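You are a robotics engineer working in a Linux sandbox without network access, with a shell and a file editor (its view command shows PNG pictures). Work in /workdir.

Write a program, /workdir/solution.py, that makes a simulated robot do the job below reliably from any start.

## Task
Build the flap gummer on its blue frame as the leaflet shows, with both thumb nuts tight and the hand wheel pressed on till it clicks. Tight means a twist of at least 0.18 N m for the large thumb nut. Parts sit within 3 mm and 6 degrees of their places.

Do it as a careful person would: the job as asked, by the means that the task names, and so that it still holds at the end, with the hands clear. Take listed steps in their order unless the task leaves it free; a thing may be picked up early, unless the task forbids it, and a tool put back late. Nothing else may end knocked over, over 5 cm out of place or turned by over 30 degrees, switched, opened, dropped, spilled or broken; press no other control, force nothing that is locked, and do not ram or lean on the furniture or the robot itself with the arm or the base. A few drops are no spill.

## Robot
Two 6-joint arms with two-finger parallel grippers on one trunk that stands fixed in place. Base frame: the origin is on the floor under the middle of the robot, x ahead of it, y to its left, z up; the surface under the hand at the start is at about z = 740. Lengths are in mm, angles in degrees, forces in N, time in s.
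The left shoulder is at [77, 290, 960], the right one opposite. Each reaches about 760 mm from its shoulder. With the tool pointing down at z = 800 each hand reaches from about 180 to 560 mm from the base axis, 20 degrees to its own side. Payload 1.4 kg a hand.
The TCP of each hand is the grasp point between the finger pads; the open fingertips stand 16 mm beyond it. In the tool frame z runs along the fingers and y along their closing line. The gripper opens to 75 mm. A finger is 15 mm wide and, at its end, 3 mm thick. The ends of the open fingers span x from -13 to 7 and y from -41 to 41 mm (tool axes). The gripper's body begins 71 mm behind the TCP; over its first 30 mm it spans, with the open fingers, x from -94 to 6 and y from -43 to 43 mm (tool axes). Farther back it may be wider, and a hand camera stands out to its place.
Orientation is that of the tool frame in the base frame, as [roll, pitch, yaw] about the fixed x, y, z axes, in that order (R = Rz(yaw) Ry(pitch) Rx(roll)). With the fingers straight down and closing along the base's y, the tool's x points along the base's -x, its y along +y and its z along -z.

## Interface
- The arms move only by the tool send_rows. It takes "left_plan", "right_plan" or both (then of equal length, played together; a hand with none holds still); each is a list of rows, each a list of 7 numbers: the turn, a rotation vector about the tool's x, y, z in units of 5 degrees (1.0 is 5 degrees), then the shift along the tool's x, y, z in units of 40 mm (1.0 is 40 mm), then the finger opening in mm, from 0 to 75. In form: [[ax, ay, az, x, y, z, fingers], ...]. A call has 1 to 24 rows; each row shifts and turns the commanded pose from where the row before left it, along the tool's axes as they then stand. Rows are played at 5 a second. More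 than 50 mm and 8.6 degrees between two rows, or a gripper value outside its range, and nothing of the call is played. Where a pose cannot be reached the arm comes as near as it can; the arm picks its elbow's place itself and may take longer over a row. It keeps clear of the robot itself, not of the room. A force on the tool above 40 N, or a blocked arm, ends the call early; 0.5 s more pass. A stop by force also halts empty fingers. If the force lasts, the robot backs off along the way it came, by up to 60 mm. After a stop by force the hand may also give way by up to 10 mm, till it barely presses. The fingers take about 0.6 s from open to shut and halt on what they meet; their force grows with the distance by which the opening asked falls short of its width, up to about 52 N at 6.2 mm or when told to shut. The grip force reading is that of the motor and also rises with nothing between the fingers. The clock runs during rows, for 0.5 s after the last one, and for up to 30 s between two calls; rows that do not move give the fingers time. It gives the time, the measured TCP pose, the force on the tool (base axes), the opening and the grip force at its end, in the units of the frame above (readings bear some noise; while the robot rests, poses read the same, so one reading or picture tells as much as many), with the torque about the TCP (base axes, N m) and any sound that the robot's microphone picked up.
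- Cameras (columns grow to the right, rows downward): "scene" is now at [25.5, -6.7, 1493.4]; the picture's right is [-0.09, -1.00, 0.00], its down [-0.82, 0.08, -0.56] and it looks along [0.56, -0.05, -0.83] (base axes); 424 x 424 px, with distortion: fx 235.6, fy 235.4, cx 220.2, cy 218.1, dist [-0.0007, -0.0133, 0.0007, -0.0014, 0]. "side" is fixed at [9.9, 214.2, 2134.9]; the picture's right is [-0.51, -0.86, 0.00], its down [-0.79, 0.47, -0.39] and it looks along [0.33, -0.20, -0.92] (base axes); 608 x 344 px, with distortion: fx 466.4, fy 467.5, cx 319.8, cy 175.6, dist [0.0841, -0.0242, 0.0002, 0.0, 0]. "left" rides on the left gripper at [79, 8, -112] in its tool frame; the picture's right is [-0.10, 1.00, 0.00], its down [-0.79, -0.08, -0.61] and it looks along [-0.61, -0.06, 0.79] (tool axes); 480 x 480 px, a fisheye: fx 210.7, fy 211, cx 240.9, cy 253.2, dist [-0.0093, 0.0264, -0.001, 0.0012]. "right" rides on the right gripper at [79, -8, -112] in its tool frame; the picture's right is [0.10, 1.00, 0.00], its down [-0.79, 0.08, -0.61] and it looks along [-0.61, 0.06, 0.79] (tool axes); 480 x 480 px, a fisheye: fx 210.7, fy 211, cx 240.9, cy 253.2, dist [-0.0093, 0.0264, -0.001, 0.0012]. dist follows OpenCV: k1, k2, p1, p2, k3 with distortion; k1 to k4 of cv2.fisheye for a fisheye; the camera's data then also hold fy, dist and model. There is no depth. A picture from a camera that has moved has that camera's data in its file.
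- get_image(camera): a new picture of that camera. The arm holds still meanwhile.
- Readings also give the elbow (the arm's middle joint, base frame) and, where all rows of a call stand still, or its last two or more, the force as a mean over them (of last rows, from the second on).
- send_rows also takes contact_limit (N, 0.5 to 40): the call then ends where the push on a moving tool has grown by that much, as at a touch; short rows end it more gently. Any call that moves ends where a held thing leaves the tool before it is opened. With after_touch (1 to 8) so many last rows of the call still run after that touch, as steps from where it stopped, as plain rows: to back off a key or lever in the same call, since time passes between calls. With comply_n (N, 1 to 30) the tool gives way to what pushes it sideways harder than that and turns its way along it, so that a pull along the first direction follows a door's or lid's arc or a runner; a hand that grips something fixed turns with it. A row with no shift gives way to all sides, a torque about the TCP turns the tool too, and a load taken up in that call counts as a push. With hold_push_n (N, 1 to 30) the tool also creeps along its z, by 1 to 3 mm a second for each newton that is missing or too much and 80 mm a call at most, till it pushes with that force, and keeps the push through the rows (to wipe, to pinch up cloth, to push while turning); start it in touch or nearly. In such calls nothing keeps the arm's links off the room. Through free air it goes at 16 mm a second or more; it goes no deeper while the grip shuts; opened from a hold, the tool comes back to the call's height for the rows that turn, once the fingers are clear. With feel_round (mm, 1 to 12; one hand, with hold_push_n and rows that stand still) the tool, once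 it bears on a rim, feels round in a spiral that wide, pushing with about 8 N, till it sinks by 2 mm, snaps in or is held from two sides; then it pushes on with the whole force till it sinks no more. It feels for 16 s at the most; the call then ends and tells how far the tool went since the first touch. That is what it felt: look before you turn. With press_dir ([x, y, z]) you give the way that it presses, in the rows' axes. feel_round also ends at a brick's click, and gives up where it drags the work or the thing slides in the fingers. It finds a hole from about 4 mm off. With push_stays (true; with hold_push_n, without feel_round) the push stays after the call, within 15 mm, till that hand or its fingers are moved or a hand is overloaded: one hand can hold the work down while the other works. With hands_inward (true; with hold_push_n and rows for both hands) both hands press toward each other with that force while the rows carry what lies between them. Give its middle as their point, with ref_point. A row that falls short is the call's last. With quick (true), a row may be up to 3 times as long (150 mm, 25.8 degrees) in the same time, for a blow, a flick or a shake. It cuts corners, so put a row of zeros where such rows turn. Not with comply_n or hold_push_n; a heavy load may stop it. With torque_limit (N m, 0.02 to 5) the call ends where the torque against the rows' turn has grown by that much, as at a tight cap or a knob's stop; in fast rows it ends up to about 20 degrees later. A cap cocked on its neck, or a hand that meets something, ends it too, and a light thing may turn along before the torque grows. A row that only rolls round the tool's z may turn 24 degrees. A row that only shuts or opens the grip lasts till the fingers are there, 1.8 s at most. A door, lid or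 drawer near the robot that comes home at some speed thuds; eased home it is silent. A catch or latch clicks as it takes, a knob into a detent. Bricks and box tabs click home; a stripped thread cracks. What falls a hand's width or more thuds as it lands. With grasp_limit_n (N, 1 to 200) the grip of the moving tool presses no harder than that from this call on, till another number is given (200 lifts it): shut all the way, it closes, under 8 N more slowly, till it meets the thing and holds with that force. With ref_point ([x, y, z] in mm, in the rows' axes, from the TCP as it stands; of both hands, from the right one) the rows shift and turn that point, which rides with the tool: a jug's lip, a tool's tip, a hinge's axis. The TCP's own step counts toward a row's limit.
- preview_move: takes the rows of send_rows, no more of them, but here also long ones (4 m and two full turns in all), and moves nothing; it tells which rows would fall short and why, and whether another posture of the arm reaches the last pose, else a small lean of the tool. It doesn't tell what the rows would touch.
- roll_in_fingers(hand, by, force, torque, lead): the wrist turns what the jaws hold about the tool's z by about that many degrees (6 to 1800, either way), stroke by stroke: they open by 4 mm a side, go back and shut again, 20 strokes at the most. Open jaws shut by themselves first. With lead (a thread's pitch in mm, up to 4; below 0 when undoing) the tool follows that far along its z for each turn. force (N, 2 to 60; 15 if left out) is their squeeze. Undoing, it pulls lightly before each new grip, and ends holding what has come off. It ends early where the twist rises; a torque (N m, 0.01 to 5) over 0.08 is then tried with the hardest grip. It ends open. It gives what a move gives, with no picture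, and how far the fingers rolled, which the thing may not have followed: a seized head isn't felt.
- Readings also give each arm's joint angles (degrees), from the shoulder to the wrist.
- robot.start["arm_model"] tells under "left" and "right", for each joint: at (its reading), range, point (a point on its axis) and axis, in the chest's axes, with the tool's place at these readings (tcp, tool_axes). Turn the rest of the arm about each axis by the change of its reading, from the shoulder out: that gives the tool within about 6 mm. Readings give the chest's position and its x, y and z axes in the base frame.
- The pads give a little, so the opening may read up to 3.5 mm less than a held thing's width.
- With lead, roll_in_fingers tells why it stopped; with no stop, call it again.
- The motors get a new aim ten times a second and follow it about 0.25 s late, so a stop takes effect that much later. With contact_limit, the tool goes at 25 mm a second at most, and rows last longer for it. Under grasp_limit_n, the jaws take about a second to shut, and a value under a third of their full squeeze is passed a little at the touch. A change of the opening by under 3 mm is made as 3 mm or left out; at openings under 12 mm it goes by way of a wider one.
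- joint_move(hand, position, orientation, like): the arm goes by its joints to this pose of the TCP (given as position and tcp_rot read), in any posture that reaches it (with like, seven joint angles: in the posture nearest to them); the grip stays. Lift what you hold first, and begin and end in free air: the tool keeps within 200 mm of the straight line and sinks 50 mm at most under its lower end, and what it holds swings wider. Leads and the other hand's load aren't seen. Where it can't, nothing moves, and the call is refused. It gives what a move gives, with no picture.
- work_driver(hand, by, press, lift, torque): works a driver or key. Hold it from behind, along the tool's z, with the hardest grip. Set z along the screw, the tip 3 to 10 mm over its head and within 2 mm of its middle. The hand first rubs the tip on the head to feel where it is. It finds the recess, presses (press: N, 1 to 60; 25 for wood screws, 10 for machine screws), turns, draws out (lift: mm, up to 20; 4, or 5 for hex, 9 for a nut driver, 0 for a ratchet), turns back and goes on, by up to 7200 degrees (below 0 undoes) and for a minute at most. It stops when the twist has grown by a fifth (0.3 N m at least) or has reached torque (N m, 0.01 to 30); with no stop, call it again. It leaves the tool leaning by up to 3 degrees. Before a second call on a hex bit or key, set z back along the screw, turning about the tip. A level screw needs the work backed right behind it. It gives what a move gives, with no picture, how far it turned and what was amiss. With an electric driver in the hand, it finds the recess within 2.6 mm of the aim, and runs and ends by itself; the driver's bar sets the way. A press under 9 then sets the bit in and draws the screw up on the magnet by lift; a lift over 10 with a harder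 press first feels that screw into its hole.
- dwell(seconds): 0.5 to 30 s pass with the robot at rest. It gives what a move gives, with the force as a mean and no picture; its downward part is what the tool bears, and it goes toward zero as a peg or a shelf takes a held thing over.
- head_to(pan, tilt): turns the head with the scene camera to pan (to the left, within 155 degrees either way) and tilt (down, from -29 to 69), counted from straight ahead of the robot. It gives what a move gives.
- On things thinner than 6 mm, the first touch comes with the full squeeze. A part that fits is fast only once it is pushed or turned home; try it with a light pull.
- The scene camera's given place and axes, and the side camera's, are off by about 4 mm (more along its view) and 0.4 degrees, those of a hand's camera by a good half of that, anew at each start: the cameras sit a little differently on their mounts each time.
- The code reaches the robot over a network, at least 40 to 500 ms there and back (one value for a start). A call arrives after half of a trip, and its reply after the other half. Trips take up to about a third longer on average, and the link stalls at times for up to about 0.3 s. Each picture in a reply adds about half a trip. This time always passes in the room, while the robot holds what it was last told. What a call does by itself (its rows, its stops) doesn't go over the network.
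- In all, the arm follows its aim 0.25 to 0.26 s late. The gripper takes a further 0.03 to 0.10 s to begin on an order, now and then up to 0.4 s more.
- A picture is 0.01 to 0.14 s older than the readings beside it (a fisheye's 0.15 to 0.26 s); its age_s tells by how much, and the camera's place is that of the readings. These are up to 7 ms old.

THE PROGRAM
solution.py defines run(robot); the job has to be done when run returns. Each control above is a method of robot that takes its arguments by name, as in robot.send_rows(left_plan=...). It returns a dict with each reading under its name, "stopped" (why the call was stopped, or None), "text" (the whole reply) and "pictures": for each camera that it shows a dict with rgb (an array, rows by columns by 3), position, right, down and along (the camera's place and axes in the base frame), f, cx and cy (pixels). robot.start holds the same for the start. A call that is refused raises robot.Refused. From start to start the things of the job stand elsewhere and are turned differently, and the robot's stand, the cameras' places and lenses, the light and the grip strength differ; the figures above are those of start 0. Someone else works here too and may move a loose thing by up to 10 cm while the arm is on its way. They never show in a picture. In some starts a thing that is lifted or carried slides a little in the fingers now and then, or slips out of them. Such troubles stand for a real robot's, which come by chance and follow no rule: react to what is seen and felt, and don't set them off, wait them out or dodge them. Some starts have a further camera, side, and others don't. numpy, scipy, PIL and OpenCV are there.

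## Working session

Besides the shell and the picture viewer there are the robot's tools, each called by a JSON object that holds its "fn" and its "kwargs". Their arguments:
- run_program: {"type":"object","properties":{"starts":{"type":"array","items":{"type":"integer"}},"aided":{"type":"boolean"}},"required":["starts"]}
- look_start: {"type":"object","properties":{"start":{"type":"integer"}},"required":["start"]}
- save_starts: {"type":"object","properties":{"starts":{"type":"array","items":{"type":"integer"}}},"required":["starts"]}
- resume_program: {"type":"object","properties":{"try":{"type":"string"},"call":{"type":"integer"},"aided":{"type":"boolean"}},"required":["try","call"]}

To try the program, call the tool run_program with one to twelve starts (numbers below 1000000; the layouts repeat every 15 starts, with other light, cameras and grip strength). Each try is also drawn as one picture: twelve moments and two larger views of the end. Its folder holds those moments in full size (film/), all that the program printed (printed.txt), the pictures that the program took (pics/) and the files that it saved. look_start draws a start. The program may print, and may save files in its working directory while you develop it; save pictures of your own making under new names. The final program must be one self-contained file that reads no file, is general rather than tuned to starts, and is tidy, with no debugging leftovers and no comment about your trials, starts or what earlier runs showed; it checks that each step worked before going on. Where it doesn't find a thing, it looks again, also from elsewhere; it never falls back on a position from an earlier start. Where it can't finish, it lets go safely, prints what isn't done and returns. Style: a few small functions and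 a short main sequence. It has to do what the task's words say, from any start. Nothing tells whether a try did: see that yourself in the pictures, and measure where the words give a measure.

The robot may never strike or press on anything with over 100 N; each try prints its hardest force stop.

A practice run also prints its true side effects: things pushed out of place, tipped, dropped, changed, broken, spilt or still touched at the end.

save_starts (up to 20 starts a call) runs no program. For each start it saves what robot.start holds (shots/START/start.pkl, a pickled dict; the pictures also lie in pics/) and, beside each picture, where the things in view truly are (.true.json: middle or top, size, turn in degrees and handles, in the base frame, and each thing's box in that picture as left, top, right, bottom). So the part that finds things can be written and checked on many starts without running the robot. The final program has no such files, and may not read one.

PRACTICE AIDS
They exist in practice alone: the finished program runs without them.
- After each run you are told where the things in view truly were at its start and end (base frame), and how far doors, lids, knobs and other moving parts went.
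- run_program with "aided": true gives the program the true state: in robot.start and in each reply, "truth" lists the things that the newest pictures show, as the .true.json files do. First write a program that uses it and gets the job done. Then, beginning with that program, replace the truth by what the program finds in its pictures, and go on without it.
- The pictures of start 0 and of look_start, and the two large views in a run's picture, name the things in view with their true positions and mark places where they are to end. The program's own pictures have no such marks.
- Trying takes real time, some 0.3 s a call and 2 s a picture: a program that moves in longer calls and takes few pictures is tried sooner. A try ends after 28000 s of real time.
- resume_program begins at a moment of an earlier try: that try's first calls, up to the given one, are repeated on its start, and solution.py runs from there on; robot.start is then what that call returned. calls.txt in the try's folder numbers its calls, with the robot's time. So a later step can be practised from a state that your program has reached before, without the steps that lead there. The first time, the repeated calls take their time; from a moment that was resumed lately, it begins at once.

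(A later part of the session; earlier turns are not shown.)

```bash
cd /workdir && cat src/b_shapes.py src/c_vision.py
```

```text
# ---------------------------------------------------------------- shapes

# Red against blue, green against purple, and lightness, all relative to the bench; nan stands for any.
ANY = np.nan
COLOURS = dict(bench=(0, 0, 0), blue=(-.55, -.05, ANY), bronze=(.95, -.1, ANY), brass=(.8, .15, ANY),
               red=(.75, -.4, ANY), orange=(1, -.28, ANY), yellow=(1.1, .25, ANY), wood=(.55, -.08, ANY),
               cream=(.1, 0, 1), steel=(0, 0, ANY), black=(0, 0, -1), hole=(ANY, ANY, -2), finger=(0, 0, -1))
TINTS = np.array(list(COLOURS.values()), float)
FINGER = list(COLOURS).index("finger")


class Solid:
    """A convex solid between two rings of corners."""

    def __init__(self, lower, upper, colour, bevel=0.0):
        count = len(lower)
        self.colour, self.bevel = list(COLOURS).index(colour), bevel
        self.corners = c = np.vstack([lower, upper]).astype(float)
        i = np.arange(count)
        j = (i + 1) % count
        lids = [np.cross(c[k + 1] - c[k], c[k + count // 2 + 1] - c[k]) for k in (0, count)]
        normals, anchors = unit(np.vstack([np.cross(c[j] - c[i], c[i + count] - c[i]), *lids])), c[np.r_[i, 0, count]]
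        self.normals = normals * np.sign(((anchors - c.mean(0)) * normals).sum(1))[:, None]
        self.offsets = (self.normals * anchors).sum(1)
        self.faces = [*c[np.c_[i, j, j + count, i + count]], c[:count], c[count:]]
        self.edges = c[np.c_[np.r_[i, i + count, i], np.r_[j, j + count, i + count]]]
        self.sides = self.normals[np.c_[np.r_[i, i, i], np.r_[0 * i + count, 0 * i + count + 1, (i - 1) % count]]]


class Shape:
    """Some solids, with points along their edges."""

    def __init__(self, *solids, step=2.0):
        self.solids = solids
        self.normals, self.offsets, self.corners, edges, sides = (
            np.concatenate([getattr(solid, name) for solid in solids])
            for name in ("normals", "offsets", "corners", "edges", "sides"))
        self.low, self.high = self.corners.min(0), self.corners.max(0)
        self.middle, self.radius = (self.low + self.high) / 2, norm(self.high - self.low) / 2
        self.first = np.cumsum([0] + [len(solid.offsets) for solid in solids[:-1]])
        along = edges[:, 1] - edges[:, 0]
        counts = np.ceil(norm(along) / step).astype(int) * (norm(along) > .5)
        edge = np.repeat(np.arange(len(edges)), counts)
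        share = np.concatenate([(np.arange(count) + .5) / count for count in counts if count])
        self.points = edges[edge, 0] + share[:, None] * along[edge]
        self.tangents, self.sides = unit(along[edge]), sides[edge]
        self.bevels = np.concatenate([[solid.bevel] * len(solid.edges) for solid in solids])[edge]

    def outline(self, eye):
        """Points, directions and bevels of the edges that would show from eye if nothing hid them."""
        facing = np.einsum("ijk,ik->ij", self.sides, eye - self.points) > 0
        rim, both, flat = facing[:, 0] ^ facing[:, 1], self.sides.sum(1), self.sides.prod(1).sum(1)
        outward = unit(np.cross(self.tangents, eye - self.points))
        outward = np.where(rim[:, None], outward * np.sign((outward * both).sum(1))[:, None], unit(both))
        points = self.points + self.bevels[:, None] * (outward - both / (1 + flat)[:, None])
        shown = rim | (facing.all(1) & (flat < .8))
        return points[shown], self.tangents[shown], self.bevels[shown]


def span(size):
    return (-size, size) if np.isscalar(size) else size


def prism(x, outline, colour, bevel=0.0):
    return Solid(*[[(end, y, z) for y, z in outline] for end in span(x)], colour, bevel)


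def box(x, y, z, colour, bevel=0.0):
    y, z = span(y), span(z)
    return prism(x, [(y[0], z[0]), (y[1], z[0]), (y[1], z[1]), (y[0], z[1])], colour, bevel)


def circle(radius):
    count = 12 if radius < 5 else 24
    angles = np.arange(count) * 2 * np.pi / count
    return np.c_[np.cos(angles), np.sin(angles)] * radius * 2 / (1 + np.cos(np.pi / count))


def peg(x, y, z, radius, colour):
    return Solid(*[[(x + u, y + v, end) for u, v in circle(radius)] for end in z], colour)


def hole(x, y, z, radius):
    return peg(x, y, (z - .3, z + .1), radius, "hole")


def axle(x, radius, colour="steel"):
    return prism(x, circle(radius), colour)


def frame_end(s):
    """Posts, lugs, pins and stud at one end of the frame: x runs along the rollers, y from the label to the back."""
    x, base, top = (s * 83.4, s * 96.7), 21.8, 108
    outlines = ([(-14.5, base), (5.3, base), (5.3, 105), (2.3, top), (-14.5, top)],
                [(25.5, base), (45.3, base), (45.3, top), (28.5, top), (25.5, 105)],
                [(45.3, base), (48.8, base), (48.8, 58), (45.3, 61)],
                [(57.8, base), (67.3, base), (67.3, 60), (60.8, 60), (57.8, 57)])
    blocks = ((x, (5.3, 25.5), 45), (x, (48.8, 57.8), 48.5), ((s * 59.2, s * 72.5), (-61, -15.9), 64),
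              ((s * 42.4, s * 58), (-13.6, -10.8), 26), ((s * 42.4, s * 58), (41.5, 45.2), 26),
              ((s * 77.1, s * 80.6), (.3, 30), 26))
    pins = ((90, 35.4, (top, 136.5), 2.9), (90, -4.6, (top, 120), 2.5),
            (66, -51.1, (64, 83.6), 2.5), (66, -23.1, (64, 83.6), 2.5))
    return ([prism(x, outline, "blue") for outline in outlines]
            + [box(u, v, (base, height), "blue") for u, v, height in blocks]
            + [peg(s * u, v, z, radius, "steel") for u, v, z, radius in pins])


def finger(s, gap, more=0.0, colour="finger"):
    """One finger in the tool's axes, grown by more."""
    rings = [[(x, s * (gap / 2 + y), z) for x, y in ((back - more, -more), (5.5 + more, -more),
                                                     (5.5 + more, thick + more), (back - more, thick + more))]
             for z, back, thick in ((16 + more, -5, 3), (-10, -26, 9), (-35, -45, 20), (-52, -83, 28), (-64, -90, 28))]
    return [Solid(a, b, colour) for a, b in zip(rings, rings[1:])]


@functools.lru_cache
def finger_points(gap):
    return Shape(*finger(-1, gap), *finger(1, gap), step=7).points


BOTH = (-1, 1)
PALM = [box((-90, 3), 44, (-90, -68), "finger"), peg(-44, 0, (-250, -90), 30, "finger")]
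CAMERA = Solid(*[[(x, y, z) for x, z in ((90, -102), (106, -124), (84, -141), (67, -120))] for y in (-22, 22)], "finger")
HOUSING = Shape(*PALM, CAMERA, box((-45, -12), 22, (-90, -68), "finger"), box((3, 70), 15, (-140, -120), "finger"), step=16).points
SHAPES = {
    "frame": Shape(box(105, (-69.5, 71.2), (0, 21.8), "blue", 2.4), *frame_end(-1), *frame_end(1), step=2.5),
    "block": Shape(box(10.3, 5.4, (0, 4), "bronze"),
                   *[prism(10.3, [(s * 5.4, 0), (s * 9.6, 0), (s * 9.6, 30.6), (s * 7, 30.6), (s * 5.4, 29)], "bronze")
                     for s in BOTH],
                   *[box((t * 7.6, t * 10.3), (s * 9.6, s * 13.3), (0, 30.6), "bronze") for s in BOTH for t in BOTH]),
    "trough": Shape(box(74.5, 23.5, (0, 1.5), "steel"), *[box(75.8, (s * 23.5, s * 25), (0, 22.8), "steel") for s in BOTH],
                    *[box((s * 74.3, s * 75.8), 23.5, (0, 22.8), "steel") for s in BOTH]),
    "brass roller": Shape(axle(69, 17, "brass"), axle(78.2, 7.6), axle(102.8, 4.9), axle((102, 106), 7.3),
                          axle((106, 119), 3.7)),
    "red roller": Shape(axle(69, 13.9, "red"), axle(78.2, 7.6), axle(102.8, 4.9)),
    "wiper": Shape(box(100, 4.05, (0, 22), "steel"), box(81.5, (-20.25, -4.05), (5, 6.6), "yellow")),
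    "cap": Shape(box(11, 28.9, (0, 8.4), "steel"), hole(0, -20, 8.4, 3.35), hole(0, 20, 8.4, 3.35)),
    "buffer": Shape(peg(0, 0, (0, 9.3), 9, "black"), hole(0, 0, 9.3, 3.3)),
    "nut": Shape(peg(0, 0, (0, 12.1), 12.5, "brass"), hole(0, 0, 12.1, 2.95)),
    "wheel": Shape(peg(0, 0, (15, 23), 27, "black"), peg(0, 0, (0, 15), 9, "black"), peg(0, 0, (22, 23.2), 6, "brass")),
    "table": Shape(box(79.9, 28, (0, 5.8), "cream"), *[hole(s * 66, t * 14, 5.8, 3.4) for s in BOTH for t in BOTH]),
    "fence": Shape(box(7, 25.8, (0, 15.6), "orange"), hole(0, -14, 15.6, 3.4), hole(0, 14, 15.6, 3.4)),
    "mount": Shape(box((-60, 183), 435, (0, 160), "black"), step=20),
    "rest": Shape(*[box((s * 42, s * 54), 37, (0, 14), "wood") for s in BOTH]),
    "rack": Shape(box(100, 74.5, (0, 3.6), "wood"),
                  *[box((s * 83.5, s * 93.5), (y + t * 5, y + t * 15), (3.6, 29), "wood")
                    for s in BOTH for t in BOTH for y in (-40, 40)]),
}


# ---------------------------------------------------------------- seeing

def tint(rgb):
    red, green, blue = np.moveaxis(rgb, -1, 0)
    light = (red + green + blue) / 3 + .2
    return np.stack([(red - blue) / light, (green - (red + blue) / 2) / light, np.log(np.maximum(light, .1) / 1.2)], -1)


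def cast(scene, rays):
    """Depth, colour and normal at which rays from the camera meet the scene: (shape, pose in the camera) pairs."""
    normals = np.vstack([shape.normals @ where[:3, :3].T for shape, where in scene]).astype(np.float32)
    offsets = np.concatenate([shape.offsets + shape.normals @ where[:3, :3].T @ where[:3, 3] for shape, where in scene])
    solids = [solid for shape, _ in scene for solid in shape.solids]
    first = np.cumsum([0] + [len(solid.offsets) for solid in solids[:-1]])
    slope = rays.astype(np.float32) @ normals.T + np.float32(1e-9)
    reach, far = (offsets - .03).astype(np.float32) / slope, np.float32(1e9)
    enter = np.where(slope < 0, reach, -far)
    near = np.maximum.reduceat(enter, first, 1)
    near[(near > np.minimum.reduceat(np.where(slope < 0, far, reach), first, 1)) | (near < 0)] = far
    depth, colours = near.min(1), np.array([solid.colour for solid in solids])
    return depth, np.where(depth < far, colours[near.argmin(1)], 0), normals[(enter == depth[:, None]).argmax(1)]


class View:
    """A picture of a hand's fisheye camera, balanced on the grey gripper so that the bench is about 1, 1, 1."""

    def __init__(self, picture, hand):
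        self.hand, self.joints = hand, hand.joints
        self.focal, self.centre = np.float32([(picture["f"], picture["fy"]), (picture["cx"], picture["cy"])])
        self.bend = np.float32([*picture["dist"][::-1], 1])
        self.gripper = Shape(*finger(-1, hand.gap, 1.2), *finger(1, hand.gap, 1.2), *PALM, step=50)
        grey = picture["rgb"][400:450, 215:265].mean((0, 1)) + 1
        self.white = 100 * grey / grey.mean() * [1.025, 1.01, .965]
        self.raw = picture["rgb"]

    @property
    @functools.lru_cache(5)
    def rgb(self):
        return np.float32(self.raw / self.white)

    @property
    def pose(self):
        return self.hand.tool_at(self.joints) @ self.hand.mount

    def project(self, points):
        """Pixels of points in the camera's axes."""
        off = norm(points[..., :2])[..., None] + 1e-9
        angle = np.arctan2(off, points[..., 2:])
        return points[..., :2] / off * angle * np.polyval(self.bend, angle ** 2) * self.focal + self.centre

    def rays(self, pixels):
        flat = (pixels - self.centre) / self.focal
        angle = off = norm(flat)[..., None] + 1e-9
        for _ in range(8):
            angle = off / np.polyval(self.bend, angle ** 2)
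        return np.concatenate([flat / off * np.sin(angle), np.cos(angle)], -1)

    def inside(self, pixels):
        return ((pixels > 3) & (pixels < len(self.raw) - 4)).all(-1) & (norm(pixels - self.centre) < 235)

    def hidden(self, pixels):
        """Whether the gripper covers these pixels."""
        mask = np.zeros(self.raw.shape[:2], np.uint8)
        for solid in self.gripper.solids:
            for face in solid.faces:
                cv2.fillConvexPoly(mask, self.project(carry(inv(self.hand.mount), face)).round().astype(np.int32), 1)
        return cv2.remap(cv2.dilate(mask, np.ones((11, 11))), pixels.astype(np.float32), None, cv2.INTER_NEAREST) > 0

    def sample(self, pixels, smooth=cv2.INTER_LINEAR):
        return cv2.remap(self.rgb, pixels.astype(np.float32), None, smooth)

    def scene(self, shape, where, others):
        """The shape, the gripper and such other things as lie in line with the shape, in the camera's axes."""
        if others is None:
            return [(shape, inv(self.pose) @ where)]
        back = inv(self.pose)
        scene = [(s, back @ p) for s, p in [(shape, where), *[(o.shape, o.pose) for o in others]]]
        middles = np.array([carry(p, s.middle)[0] for s, p in scene])
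        sizes = np.arcsin(np.minimum([s.radius for s, _ in scene] / norm(middles), 1))
        near = np.arccos(np.clip(unit(middles) @ unit(middles[0]), -1, 1)) < sizes + sizes[0]
        return [*itertools.compress(scene, near), (self.gripper, inv(self.hand.mount))]


class Edges:
    """The edges of a shape that should show in a view, and the steps of colour that are due across them."""

    def __init__(self, view, shape, where, others, most=800):
        scene = view.scene(shape, where, others)
        self.view, self.pose = view, scene[0][1]
        points, tangents, bevels = shape.outline(inv(self.pose)[:3, 3])
        seen = carry(self.pose, points)
        keep = np.flatnonzero(view.inside(view.project(seen)))
        keep = keep[np.linspace(0, len(keep) - 1, min(len(keep), most)).astype(int)]
        keep = keep[cast(scene, unit(seen[keep]))[0] > norm(seen[keep]) - 1 - 4 * bevels[keep]]
        if len(keep) < 8:
            raise Trouble("the thing is out of sight")
        pixels = view.project(seen[keep])
        across = unit(view.project(seen[keep] + .1 * tangents[keep] @ self.pose[:3, :3].T) - pixels) @ [[0, 1], [-1, 0]]
        gap = (.9 + 95 * bevels[keep] / norm(seen[keep]))[:, None] * across
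        (_, a, facing_a), (_, b, facing_b) = (cast(scene, view.rays(pixels + s * gap)) for s in BOTH)
        real = ((a != b) | ((facing_a * facing_b).sum(1) < .8)) & (a + b > 0) & (a != FINGER) & (b != FINGER)
        if real.sum() < 8:
            raise Trouble("the thing is hidden")
        self.points, self.pixels, self.across = points[keep[real]], pixels[real], across[real]
        step = np.nan_to_num(TINTS[b[real]] - TINTS[a[real]])
        hue = norm(step[:, :2])[:, None]
        self.due = np.where(hue > .3, step * [1, 1, 0] / (.4 * hue ** 2 + 1e-6), np.sign(step) * [0, 0, 6.5])
        self.worth = np.where(self.due.any(1), 1, .5)
        sorts = 64 * np.maximum(a, b)[real] + 4 * np.minimum(a, b)[real] + np.abs(tangents[keep[real]]).argmax(1)
        self.rarity = (np.bincount(sorts)[sorts] + 6.0) ** -.6

    def share(self, weights):
        """How much of the edges these weights stand for; each sort of edge has a say, however short it is."""
        return self.rarity @ weights / (self.rarity @ self.worth + .5)

    def contrast(self, before, after):
        agree = np.clip(np.einsum("ijk,ik->ij", tint(after) - tint(before), self.due), 0, 1)
        step = norm(after - before) / (np.einsum("ijk->ij", after + before) / 3 + .6)
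        return np.where(self.worth[:, None] < 1, .5, agree) * step ** 2 / (step ** 2 + .12 ** 2)

    def search(self, reach):
        """Lists the steps in the picture along each edge's normal, with their weights."""
        offsets = np.arange(-reach - 1.5, reach + 1.6, .5)
        lines = self.pixels[:, None] + offsets[:, None] * self.across[:, None]
        along = (self.across @ [[0, 1], [-1, 0]])[:, None]
        colours = sum(self.view.sample(lines + s * along, cv2.INTER_CUBIC) for s in (-.8, 0, .8)) / 3
        steps = norm(colours[:, 2:] - colours[:, :-2])
        a, b, c = steps[:, 1:-3], steps[:, 2:-2], steps[:, 3:-1]
        peak = (b > a) & (b >= c)
        self.offsets = offsets[3:-3] + peak * .25 * (a - c) / np.minimum(a - 2 * b + c, -1e-6)
        self.weights = peak * self.contrast(colours[:, :-6], colours[:, 6:])

    def match(self, moved, blur):
        weights = self.weights * np.exp(-(self.offsets - moved[:, None]) ** 2 / (2 * blur ** 2))
        best = np.arange(len(moved)), weights.argmax(1)
        return self.offsets[best] - moved, weights[best]

    def slopes(self):
        """How far each edge moves in the picture when the shape turns or shifts in its own axes."""
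        seen = carry(self.pose, self.points)
        slope = np.stack([((self.view.project(seen + .01 * axis) - self.pixels) * self.across).sum(1) * 100
                          for axis in self.pose[:3, :3].T], 1)
        return np.hstack([np.radians(np.cross(self.points, slope)), slope])

    def best_slide(self, reach):
        """The pixel of the edges' middle before and after the slide that lays them best on the picture, and a score."""
        stride = 1 + reach // 12
        slides = np.mgrid[-reach:reach + 1:stride, -reach:reach + 1:stride].reshape(2, -1).T
        sides = (self.view.sample((self.pixels + s * (.5 + .7 * stride) * self.across)[:, None] + slides) for s in BOTH)
        scores = self.share(self.contrast(*sides))
        return self.pixels.mean(0) + [(0, 0), slides[scores.argmax()]], scores.max()


def slide(view, shape, guess, reach, others=()):
    """Moves the shape level by up to about reach, to where its edges agree best with the picture."""
    edges = Edges(view, shape, guess, others, 250)
    middle = carry(guess, edges.points.mean(0))[0] - view.pose[:3, 3]
    pixels, score = edges.best_slide(int(reach * view.focal[0] / norm(middle)) + 1)
    old, new = (ray * middle[2] / min(ray[2], -.1) for ray in view.rays(pixels) @ view.pose[:3, :3].T)
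    return shift(*(new - old)[:2]) @ guess, score


class Fit:
    """A shape's pose as seen in a view, the share of its edges that were found, and how certain the pose is."""

    def __init__(self, view, where, share, certainty):
        self.view, self.in_camera, self.share, self.certainty = view, inv(view.pose) @ where, share, certainty

    @property
    def pose(self):
        return self.view.pose @ self.in_camera


def refine(view, shape, guess, spread, others=(), blurs=(3, 1.5, .8), start=None):
    """Lays the shape's edges on the picture. spread: how far off the guess may be, as turns and shifts in the
    shape's axes."""
    where, trust = guess if start is None else start, np.diag(1 / np.square(spread, dtype=float))
    for blur in blurs:
        edges = Edges(view, shape, where, others)
        edges.search(int(2 * blur + 1.5))
        slopes, strayed, change = edges.slopes(), difference(guess, where), np.zeros(6)
        for narrowing in (1, 1, .8, .8, .6, .6, .6):
            errors, weights = edges.match(slopes @ change, blur * narrowing)
            pull = slopes.T * weights * min(4, 400 / len(weights))
            change += np.linalg.solve(pull @ slopes + trust, pull @ errors - trust @ (change + strayed))
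        where = where @ nudge(change)
    return Fit(view, where, edges.share(edges.match(slopes @ change, 1)[1]), pull @ slopes)
```

```bash
cd /workdir && cat src/e_finding.py src/h_survey.py
```

```text
# ---------------------------------------------------------------- finding things

LYING = np.array([1.5, 1.5, 10, 10, 10, 5])
CELL = 2.0


class TopView:
    """A view laid flat on the bench, as if seen from straight above."""

    def __init__(self, view, size=460):
        self.view, self.eye, self.size = view, view.pose[:3, 3], size
        ahead = view.pose[:3, :3] @ [0, -.35, .94]
        middle = self.eye[:2] + 200 * ahead[:2]
        steps = (np.arange(size) - size / 2) * CELL
        self.steps = np.float32(middle[:, None] + steps)
        pixels = view.project(carry(inv(view.pose).astype(np.float32), self.grid))
        rgb, self.seen = view.sample(pixels), view.inside(pixels) & ~view.hidden(pixels)
        around = cv2.medianBlur((rgb.mean(-1) * 100).clip(0, 255).astype(np.uint8), 81).astype(np.float32) / 100
        self.tint = np.float16(tint(rgb / around.clip(.6, 1.5)[..., None]))
        slope = ((cv2.Sobel(rgb, -1, 1, 0) + 1j * cv2.Sobel(rgb, -1, 0, 1)) ** 2).sum(-1) / (rgb.mean(-1) + .3) ** 2
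        slope *= self.seen / (np.abs(slope) + 1)
        self.slope = cv2.GaussianBlur(slope.real, (0, 0), .8) + 1j * cv2.GaussianBlur(slope.imag, (0, 0), .8)
        self.seen &= norm(self.grid - self.eye) < 560
        self.plain = self.seen & (np.abs(self.slope) < .08) & (np.abs(tint(rgb)) < [.2, .08, .55]).all(-1)
        self.busy = self.seen & (cv2.blur(np.abs(self.slope), (25, 25)) > .03)

    @property
    def grid(self):
        return np.dstack(np.broadcast_arrays(self.steps[0], self.steps[1][:, None], np.float32(BENCH)))

    def at(self, chart, places):
        return cv2.remap(np.uint8(chart), np.float32(places - self.steps[:, 0]) / CELL, None, cv2.INTER_NEAREST)

    def shows(self, place, radius):
        """Whether most of the bench around a place is in this view."""
        return self.at(self.seen, place[:2] + radius * np.array([[(0, 0), (.7, 0), (-.7, 0), (0, .7), (0, -.7)]])).sum() > 3

    def candidates(self, kind, most, bench=None):
        """Likely poses of a kind of thing, with scores for its colour and outline."""
        _, rest, level, colour, symmetry = KINDS[kind][:5]
        shape, wanted = SHAPES[kind], np.array(COLOURS[colour], np.float32)
        scale = (self.eye[2] - BENCH) / (self.eye[2] - BENCH - rest - level)
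        off = ((self.tint - wanted) / np.float32([.15 + .3 * abs(wanted[0]), .2, .6]))[..., np.isfinite(wanted)]
        alike = self.seen * np.exp(-(off ** 2).sum(-1) / 2)
        level_points = np.abs(shape.points[:, 2] - level) < (16 if kind == "block" else .5)
        rim = np.flatnonzero(level_points & (np.abs(shape.tangents[:, 2]) < .1))
        rim = rim[np.linspace(0, len(rim) - 1, 40).astype(int)]
        body = np.vstack([solid.corners for solid in shape.solids if solid.colour == list(COLOURS).index(colour)])
        area = body.min(0) + np.ptp(body, axis=0) * np.mgrid[.2:.8:4j, .2:.8:3j, 0:1].reshape(3, -1).T
        possible = self.busy & (cv2.dilate(alike, np.ones((int(shape.radius / 6) + 1,) * 2)) > .5)
        spots = np.flatnonzero(possible & (bench.at(bench.top, self.grid) if bench else True))[::1 + int(shape.radius / 35)].astype(np.int32)
        yaws = np.arange(0, symmetry or 1, 30 if kind in ("frame", "block") else 400 / shape.radius)
        scores = np.zeros((len(yaws), len(spots)), np.float32)
        for score, rotation in zip(scores, about("z", yaws)):
            on_rim, on_area = (np.int32(np.round(points @ rotation.T * scale / CELL) @ [1, self.size, 0])[:, None] + spots
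                               for points in (shape.points[rim], area))
            due = -np.conj(shape.tangents[rim] @ rotation.T @ [1, 1j, 0]).astype(np.complex64) ** 2
            outline = (due @ self.slope.take(on_rim, mode="clip")).real / len(rim)
            score += (outline + (colour != "steel") * .3) * alike.take(on_area, mode="clip").mean(0)
        places = self.eye + (self.grid.reshape(-1, 3)[spots] - self.eye) / scale - level * UP
        best, found = scores.max(0), []
        while len(found) < most and (best > .17).any():
            i = best.argmax()
            found.append((pose(about("z", yaws[scores[:, i].argmax()]), places[i]), best[i]))
            best = best * (norm(places - places[i]) > max(25, shape.radius / 2))
        return found


def in_axes(where, spread):
    """A spread of turns and shifts along the base's axes, in the axes of a pose."""
    return np.sqrt(np.square(spread, dtype=float).reshape(2, 3) @ where[:3, :3] ** 2).ravel()


def examine(view, kind, guess, reach=8, others=(), spread=LYING, yaws=None):
    """The best fit of a thing near a guess whose turn is uncertain."""
    shape = SHAPES[kind]
    middle = shift(*carry(guess, shape.middle)[0])
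    yaws = yaws or range(0, KINDS[kind].period or 1, 15 if kind in ("frame", "block") else 180)
    try:
        slid = sorted((slide(view, shape, middle @ pose(about("z", yaw)) @ inv(middle) @ guess, reach, others) for yaw in yaws),
                      key=lambda item: -item[1])
        blurs = (4, 3, 1.5, .8) if shape.radius > 60 else (2, 1.2, .8)
        return max((refine(view, shape, where, in_axes(where, spread), others, blurs) for where, _ in slid[:2]),
                   key=lambda fit: fit.share)
    except Trouble:
        return Fit(view, guess, 0, None)


def agreeing(kind, fits, within):
    """The mean share of those fits that agree with each other, and the good ones among them."""
    if not fits:
        return 0, []
    off = np.array([[difference(a.pose, alike(kind, b.pose, a.pose)) for b in fits] for a in fits])
    agree, shares = (norm(off[..., 3:]) < within) & (norm(off[..., :3]) < 15), np.array([fit.share for fit in fits])
    shares = shares * agree[(agree @ shares ** 4).argmax()]
    return shares.sum() / (len(fits) + .5), [fits[i] for i in np.argsort(-shares) if shares[i] > .7 * shares.max()]


def frame_fits(views, others=()):
    """Fits of the frame in all the views that show it, even if the cameras' places are still rough."""
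    tops, rough = [TopView(view) for view in views], np.array([5, 5, 10, 25, 25, 20])
    fits = [examine(top.view, "frame", guess, 40, others, rough) for top in tops for guess, _ in top.candidates("frame", 2)]
    best = max(fits, key=lambda fit: fit.share, default=None)
    if best is None or best.share < .3:
        raise Trouble("the frame is not to be seen")
    guess = levelled("frame", best.pose)
    fits += [examine(top.view, "frame", guess, 50, others, rough, (-7, 0, 7)) for top in tops if top.shows(guess[:3, 3], 60)]
    return agreeing("frame", list({fit.view: fit for fit in sorted(fits, key=lambda fit: fit.share)}.values()), 60)[1]


def nearest_views(tops, place, radius):
    return [top.view for top in sorted(tops, key=lambda top: norm(top.eye - place)) if top.shows(place, radius)]


def confirm(tops, kind, guess, others=(), most=4, yaws=None):
    """Fits a thing in the nearest views that show its place."""
    radius = SHAPES[kind].radius
    views = nearest_views(tops, guess[:3, 3], radius)[:most]
    return agreeing(kind, [examine(view, kind, guess, 9 + radius / 6, others, yaws=yaws) for view in views], 20)


def identify(tops, kind, place, others, ways):
    """Tries a thing in these stances, and turned all ways, at a place where something shows. Gives a sighting."""
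    radius = SHAPES[kind].radius
    turns = [range(0, 360 if way[2, 2] < .9 else KINDS[kind].period or 1, int(np.clip(600 / radius, 7, 20))) for way in ways]
    fits = [examine(view, kind, on_bench(*place[:2], 0) @ way, 14 + radius / 5, others, yaws=yaws)
            for view in nearest_views(tops, place, radius)[:2] for way, yaws in zip(ways, turns)]
    tried = [confirm(tops, kind, levelled(kind, fit.pose), others, 3, [0])
             for fit in sorted(fits, key=lambda fit: -fit.share)[:3] if fit.share > .2]
    share, fits = max(tried, key=lambda item: item[0], default=(0, []))
    return share, kind, fits


def sightings(tops, bench, kinds, others=()):
    """Things of these kinds in the top views, each as its support, its kind and its fits."""
    found = []
    for kind in kinds:
        count, groups = KINDS[kind].count, []
        rest = sorted((item for top in tops for item in top.candidates(kind, count + 1, bench)), key=lambda item: -item[1])
        while rest:
            same = norm(np.array([(guess - rest[0][0])[:2, 3] for guess, _ in rest])) < 15 + SHAPES[kind].radius * .4
            group, rest = (list(itertools.compress(rest, which)) for which in (same, ~same))
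            groups.append((sum(score for _, score in group[:3]), group[0][0]))
        groups = [(score, guess) for score, guess in groups if "roller" in kind or bench.around(Thing(kind, guess).corners, far=40) > .3]
        for score, guess in sorted(groups, key=lambda item: -item[0])[:count + 3]:
            share, fits = confirm(tops, kind, guess, others)
            found.append((share * score ** .5, kind, fits))
    return found


class Bench:
    """A map of the bench: what lies behind its front edge, and where its top shows bare."""
    STEP, SIZE = 4, 500

    def __init__(self, tops, frame):
        self.places = np.float32((np.mgrid[:self.SIZE, :self.SIZE][::-1].transpose(1, 2, 0) - self.SIZE / 2) * self.STEP)
        seen, plain = self.votes(tops)
        hull = ConvexHull(self.places[self.joined(plain > .55 * seen, frame)])
        lengths = norm(np.diff(hull.points[hull.simplices], axis=1))[:, 0]
        front = hull.equations[(lengths * hull.equations[:, 2].clip(-1, 1)).argmax()]
        self.top = self.places @ front[:2] + front[2] < 0
        self.bare, self.strange = self.top & (plain > .3 * seen), self.top

    def joined(self, chart, frame):
        """The part of a chart that hangs together with the frame's place."""
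        labels = cv2.connectedComponents(cv2.erode(np.uint8(chart), np.ones((3, 3))) | self.covered([frame.corners], 50))[1]
        return labels == self.at(labels, frame.place)

    def votes(self, tops, things=()):
        """For each cell, in how many views it shows beside these things, and in how many it looks plain."""
        seen = plain = 0
        for top in tops:
            rays = [thing.corners - top.eye for thing in things]
            free = 1 - self.covered([top.eye + ray * (BENCH - top.eye[2]) / np.minimum(ray[:, 2:], -40) for ray in rays], 8)
            seen, plain = seen + free * top.at(top.seen, self.places), plain + free * top.at(top.plain, self.places)
        return seen, plain

    def spots(self, tops, things):
        """The places of small things in these views which the known things do not explain."""
        seen, plain = self.votes(tops, things)
        strange = cv2.morphologyEx(np.uint8(self.top & (plain < .45 * seen)), cv2.MORPH_OPEN, np.ones((4, 4)))
        _, _, sizes, middles = cv2.connectedComponentsWithStats(strange)
        places = [np.r_[(middle - self.SIZE / 2) * self.STEP, BENCH] for size, middle in zip(sizes, middles) if size[4] < 1200]
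        return [place for place in places if self.around(place[None], 44, 68) > .3]

    def cells(self, places):
        return np.int32(places[..., :2] / self.STEP + self.SIZE / 2 + .5).clip(0, self.SIZE - 1)

    def at(self, chart, places):
        return chart[tuple(np.moveaxis(self.cells(places), -1, 0)[::-1])]

    def covered(self, corners, margin=0):
        """The cells under each of these sets of points."""
        chart = np.zeros((self.SIZE, self.SIZE), np.uint8)
        for points in corners:
            cv2.fillConvexPoly(chart, cv2.convexHull(self.cells(points)), 1)
        return cv2.dilate(chart, cv2.getStructuringElement(cv2.MORPH_ELLIPSE, (margin // self.STEP * 2 + 1,) * 2))

    def around(self, corners, near=16, far=28):
        """How much of the top is bare around these points."""
        return self.bare[self.covered([corners], far) > self.covered([corners], near)].mean()

    def account_for(self, tops, things):
        """What the known things cover or hide counts as bare."""
        seen, plain = self.votes(tops, things)
        bare = (plain > .3 * seen) | self.covered([thing.corners for thing in things], 16) | (seen == 0) & (norm(self.places) < 750)
        self.bare = self.top & self.joined(cv2.morphologyEx(bare, cv2.MORPH_CLOSE, np.ones((4, 4))), things[0])
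        self.strange = cv2.dilate(cv2.erode(np.uint8(self.top > self.bare), np.ones((8, 8))), np.ones((20, 20)))

    def room(self, corners, edge=True):
        """For each cell, how far it is from strange things, from these sets of points and from the bench's edge."""
        free = self.bare if edge else self.bare | cv2.dilate(np.uint8(~self.top), np.ones((7, 7)))
        return cv2.distanceTransform(np.uint8(free > self.covered(corners)), cv2.DIST_L2, 5) * self.STEP


def align_camera(hand, views):
    """Corrects the camera's place on the gripper by how the fingers show in its pictures."""
    fingers = Shape(*finger(-1, hand.gap, colour="black")[:2], *finger(1, hand.gap, colour="black")[:2])
    fits = [refine(view, fingers, hand.tool_at(view.joints), [.2, .2, .2, 3, 3, 3], None, (4, 3, 2, 1, .8)) for view in views]
    best = sorted(fits, key=lambda fit: -fit.share)[:5]
    hand.mount = shift(*-np.median([(hand.mount @ fit.in_camera)[:3, 3] for fit in best], 0)) @ hand.mount


def calibrate(hands, seen):
    """Finds the joints' zero errors, and the things' poses, with which all the fits of each thing agree."""
    things = [thing for thing, _ in seen]
    index, fits = zip(*[(i, fit) for i, (_, fits) in enumerate(seen) for fit in fits])
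    views = list({id(fit.view): fit.view for fit in fits}.values())
    start, in_camera = np.array([thing.pose for thing in things]), np.array([fit.in_camera for fit in fits])
    for where, i, fit in zip(in_camera, index, fits):
        where[:] = inv(fit.view.pose) @ alike(things[i].kind, fit.pose, start[i])
    floor = np.diag(np.square([.4, .4, .4, 1.5, 1.5, 1.5]))
    weights = np.array([np.linalg.cholesky(inv(inv(fit.certainty / 4 + 1e-4 * np.eye(6)) + floor)).T for fit in fits])
    weights[[KINDS[things[i].kind].period == 0 for i in index], :, 2] = 0

    def errors(values):
        for hand, offsets in zip(hands, values[:12].reshape(2, 6)):
            hand.offsets = offsets
        moves = values[12:].reshape(-1, 3)
        poses = pose(about("z", moves[:, 2]) @ start[:, :3, :3], start[:, :3, 3] + moves * [1, 1, 0])
        for thing, where in zip(things, poses):
            thing.put(where)
        cameras = {id(view): view.pose for view in views}
        off = difference(np.array([cameras[id(fit.view)] for fit in fits]) @ in_camera, poses[list(index)])
        return np.r_[np.einsum("ijk,ik->ij", weights, off).ravel(), values[:12] / np.tile([.7, 1, 1, 2, 2, 2], 2), values[12:] / 50]

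    values = np.r_[hands[0].offsets, hands[1].offsets, np.zeros(3 * len(things))]
    errors(least_squares(errors, values, loss="soft_l1", x_scale="jac", max_nfev=15).x)


def overlap(a, b):
    """Whether the middle of one thing lies within the outline of the other, or nearly."""
    return any((np.abs(carry(inv(p.pose) @ q.pose, q.shape.middle)[0] - p.shape.middle)
                < p.shape.high - p.shape.middle + 12).all() for p, q in ((a, b), (b, a)))


def newcomer(things, kind, fits):
    """The thing that these fits show, if one of its kind is missing and its place is not taken."""
    if fits and missing(things, kind):
        new = Thing(kind, levelled(kind, fits[0].pose))
        return None if any(overlap(new, thing) for thing in things if thing.kind in KINDS) else new


def add_things(things, found, least):
    """Adds the likeliest of the sightings; gives the new things with their fits."""
    added = []
    for support, kind, fits in sorted(found, key=lambda item: -item[0]):
        if support > least and (new := newcomer(things, kind, fits)):
            things.append(new)
            added.append((new, fits))
    return added


def missing(things, kind):
    return sum(thing.kind == kind for thing in things) < KINDS[kind].count


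def add_furniture(tops, things):
    """Adds the rest under the feed table, and the rack, on which the brass roller lies beside the red one."""
    kinds, added = {thing.kind: thing.pose for thing in things if not thing.on}, []
    if "table" in kinds and "rest" not in kinds:
        things.append(Thing("rest", kinds["table"] @ shift(z=-KINDS["table"].rest)))
    if "red roller" in kinds and missing(things, "brass roller"):
        racks = [Thing("rack", kinds["red roller"] @ shift(0, s * 40, -KINDS["red roller"].rest)) for s in BOTH]
        tried = [confirm(tops, "brass roller", kinds["red roller"] @ shift(0, s * 80), [*things, rack])
                 for s, rack in zip(BOTH, racks)]
        (share, fits), rack = max(zip(tried, racks), key=lambda item: item[0][0])
        added = add_things(things, [(share, "brass roller", fits)], .15)
        things += [rack] if added and "rack" not in kinds else []
    return added


# ---------------------------------------------------------------- looking over the bench

# Where the left hand looks from, and mirrored the right: swing and reach from the shoulder, tilt and turn of the tool.
TOUR = [(110, 340, 15, 0), (90, 300, 5, -20), (75, 440, 30, 0), (50, 330, 10, 30), (40, 470, 35, -10), (15, 330, 10, 0),
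        (10, 480, 35, 45), (-10, 330, 5, 50), (-20, 480, 40, -10), (-25, 400, 20, -60), (-45, 470, 40, 20), (-55, 330, 10, -30)]


def glance(work, hand, swing, reach, tilt, spin):
    """A view from high over the bench."""
    around = about("z", swing)
    travel(work, hand, pose(around @ about("z", spin) @ about("y", -tilt) @ DOWN, hand.shoulder + around @ [reach, 0, -35]))
    return hand.look()


def look_at(work, place):
    """Views of a place from two sides, by the nearer hand."""
    hand = min(work.hands, key=lambda hand: norm(hand.shoulder - place))
    x, y, _ = place - hand.shoulder
    swing, reach = np.degrees(np.arctan2(y, x)), np.clip(np.hypot(x, y) - 40, 260, 570)
    return [glance(work, hand, swing + s * 2500 / reach, reach, (reach - 260) / 7, -s * 25) for s in BOTH]


def find_frame(work, views):
    """Finds the frame, and with its help the errors of the arms."""
    for hand in work.hands:
        align_camera(hand, [view for view in views if view.hand is hand][:8])
    fits = frame_fits(views, work.mounted)
    work.frame.put(levelled("frame", fits[0].pose))
    calibrate(work.hands, [(work.frame, fits)])
    return [(work.frame, fits)]


def look_closer(work, tops, found):
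    """Goes through the weak sightings and the unexplained spots for what is still missing."""
    bench, ways = work.bench, {kind: stances(kind)[:None if work.mishaps or work.tours > 1 else 1] for kind in KINDS}
    work.things = things = work.besides(*[part for part in work.loose if part.shape.radius < 45 and bench.around(part.corners) < .7])
    found = found + [identify(tops, kind, place, things, ways[kind]) for kind in KINDS if missing(things, kind)
                     for place in bench.spots(tops, things) + [place for lost, place in work.lost if lost == kind][-5:]]
    tried, visited = [], [np.zeros(3)]
    for support, kind, fits in sorted(found, key=lambda item: -item[0]):
        new = newcomer(things, kind, fits)
        if new and support > .15 and len(visited) < 8 and min(norm(hand.shoulder - new.place) for hand in work.hands) < 840:
            if norm(visited - new.place).min() > 60:
                visited.append(new.place)
                tops += [TopView(view) for view in look_at(work, new.place)]
            share, _, fits = identify(tops, kind, new.place, things, ways[kind])
            tried.append((share * min(1, bench.around(new.corners) + .3) ** 2, kind, fits))
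            add_things(things, tried, .42)
    add_things(things, tried, .3)


def survey(work):
    """Looks over the whole bench and finds all that is not yet mounted."""
    views, aside = [], (0, 8, -8)[work.tours % 3]
    work.tours += 1
    for hand in work.hands:
        hand.opening = 75
        views += [glance(work, hand, (swing + aside) * hand.side, reach, tilt, (spin + 2 * aside) * hand.side)
                  for swing, reach, tilt, spin in TOUR]
    seen, tops = find_frame(work, views), [TopView(view) for view in views]
    work.forget(*work.loose)
    things, work.bench = work.things, Bench(tops, work.frame)
    found = sightings(tops, work.bench, [kind for kind in KINDS if missing(things, kind) and kind != "brass roller"], things)
    calibrate(work.hands, seen + add_things(things, found, .45) + add_furniture(tops, things))
    work.bench.account_for(tops, things)
    look_closer(work, tops, found)
    add_furniture(tops, work.things)
    work.bench.account_for(tops, work.things)


def take_stock(work, kind):
    """Surveys the bench, each time from other places, till a loose part of this kind is found."""
    for _ in range(3):
        with contextlib.suppress(Trouble):
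            survey(work)
            if any(part.kind == kind for part in work.loose):
                return
    raise Unfinished(f"the {kind} is not to be found")


def search(work, kind, place):
    """Looks for a lost part around a place."""
    tops = [TopView(view) for view in look_at(work, place)]
    places = [spot for spot in (place, *work.bench.spots(tops, work.things)) if norm((spot - place)[:2]) < 220]
    found = [identify(tops, kind, spot, work.things, stances(kind)) for spot in places]
    add_things(work.things, found + sightings(tops, work.bench, [kind], work.things), .38)
```

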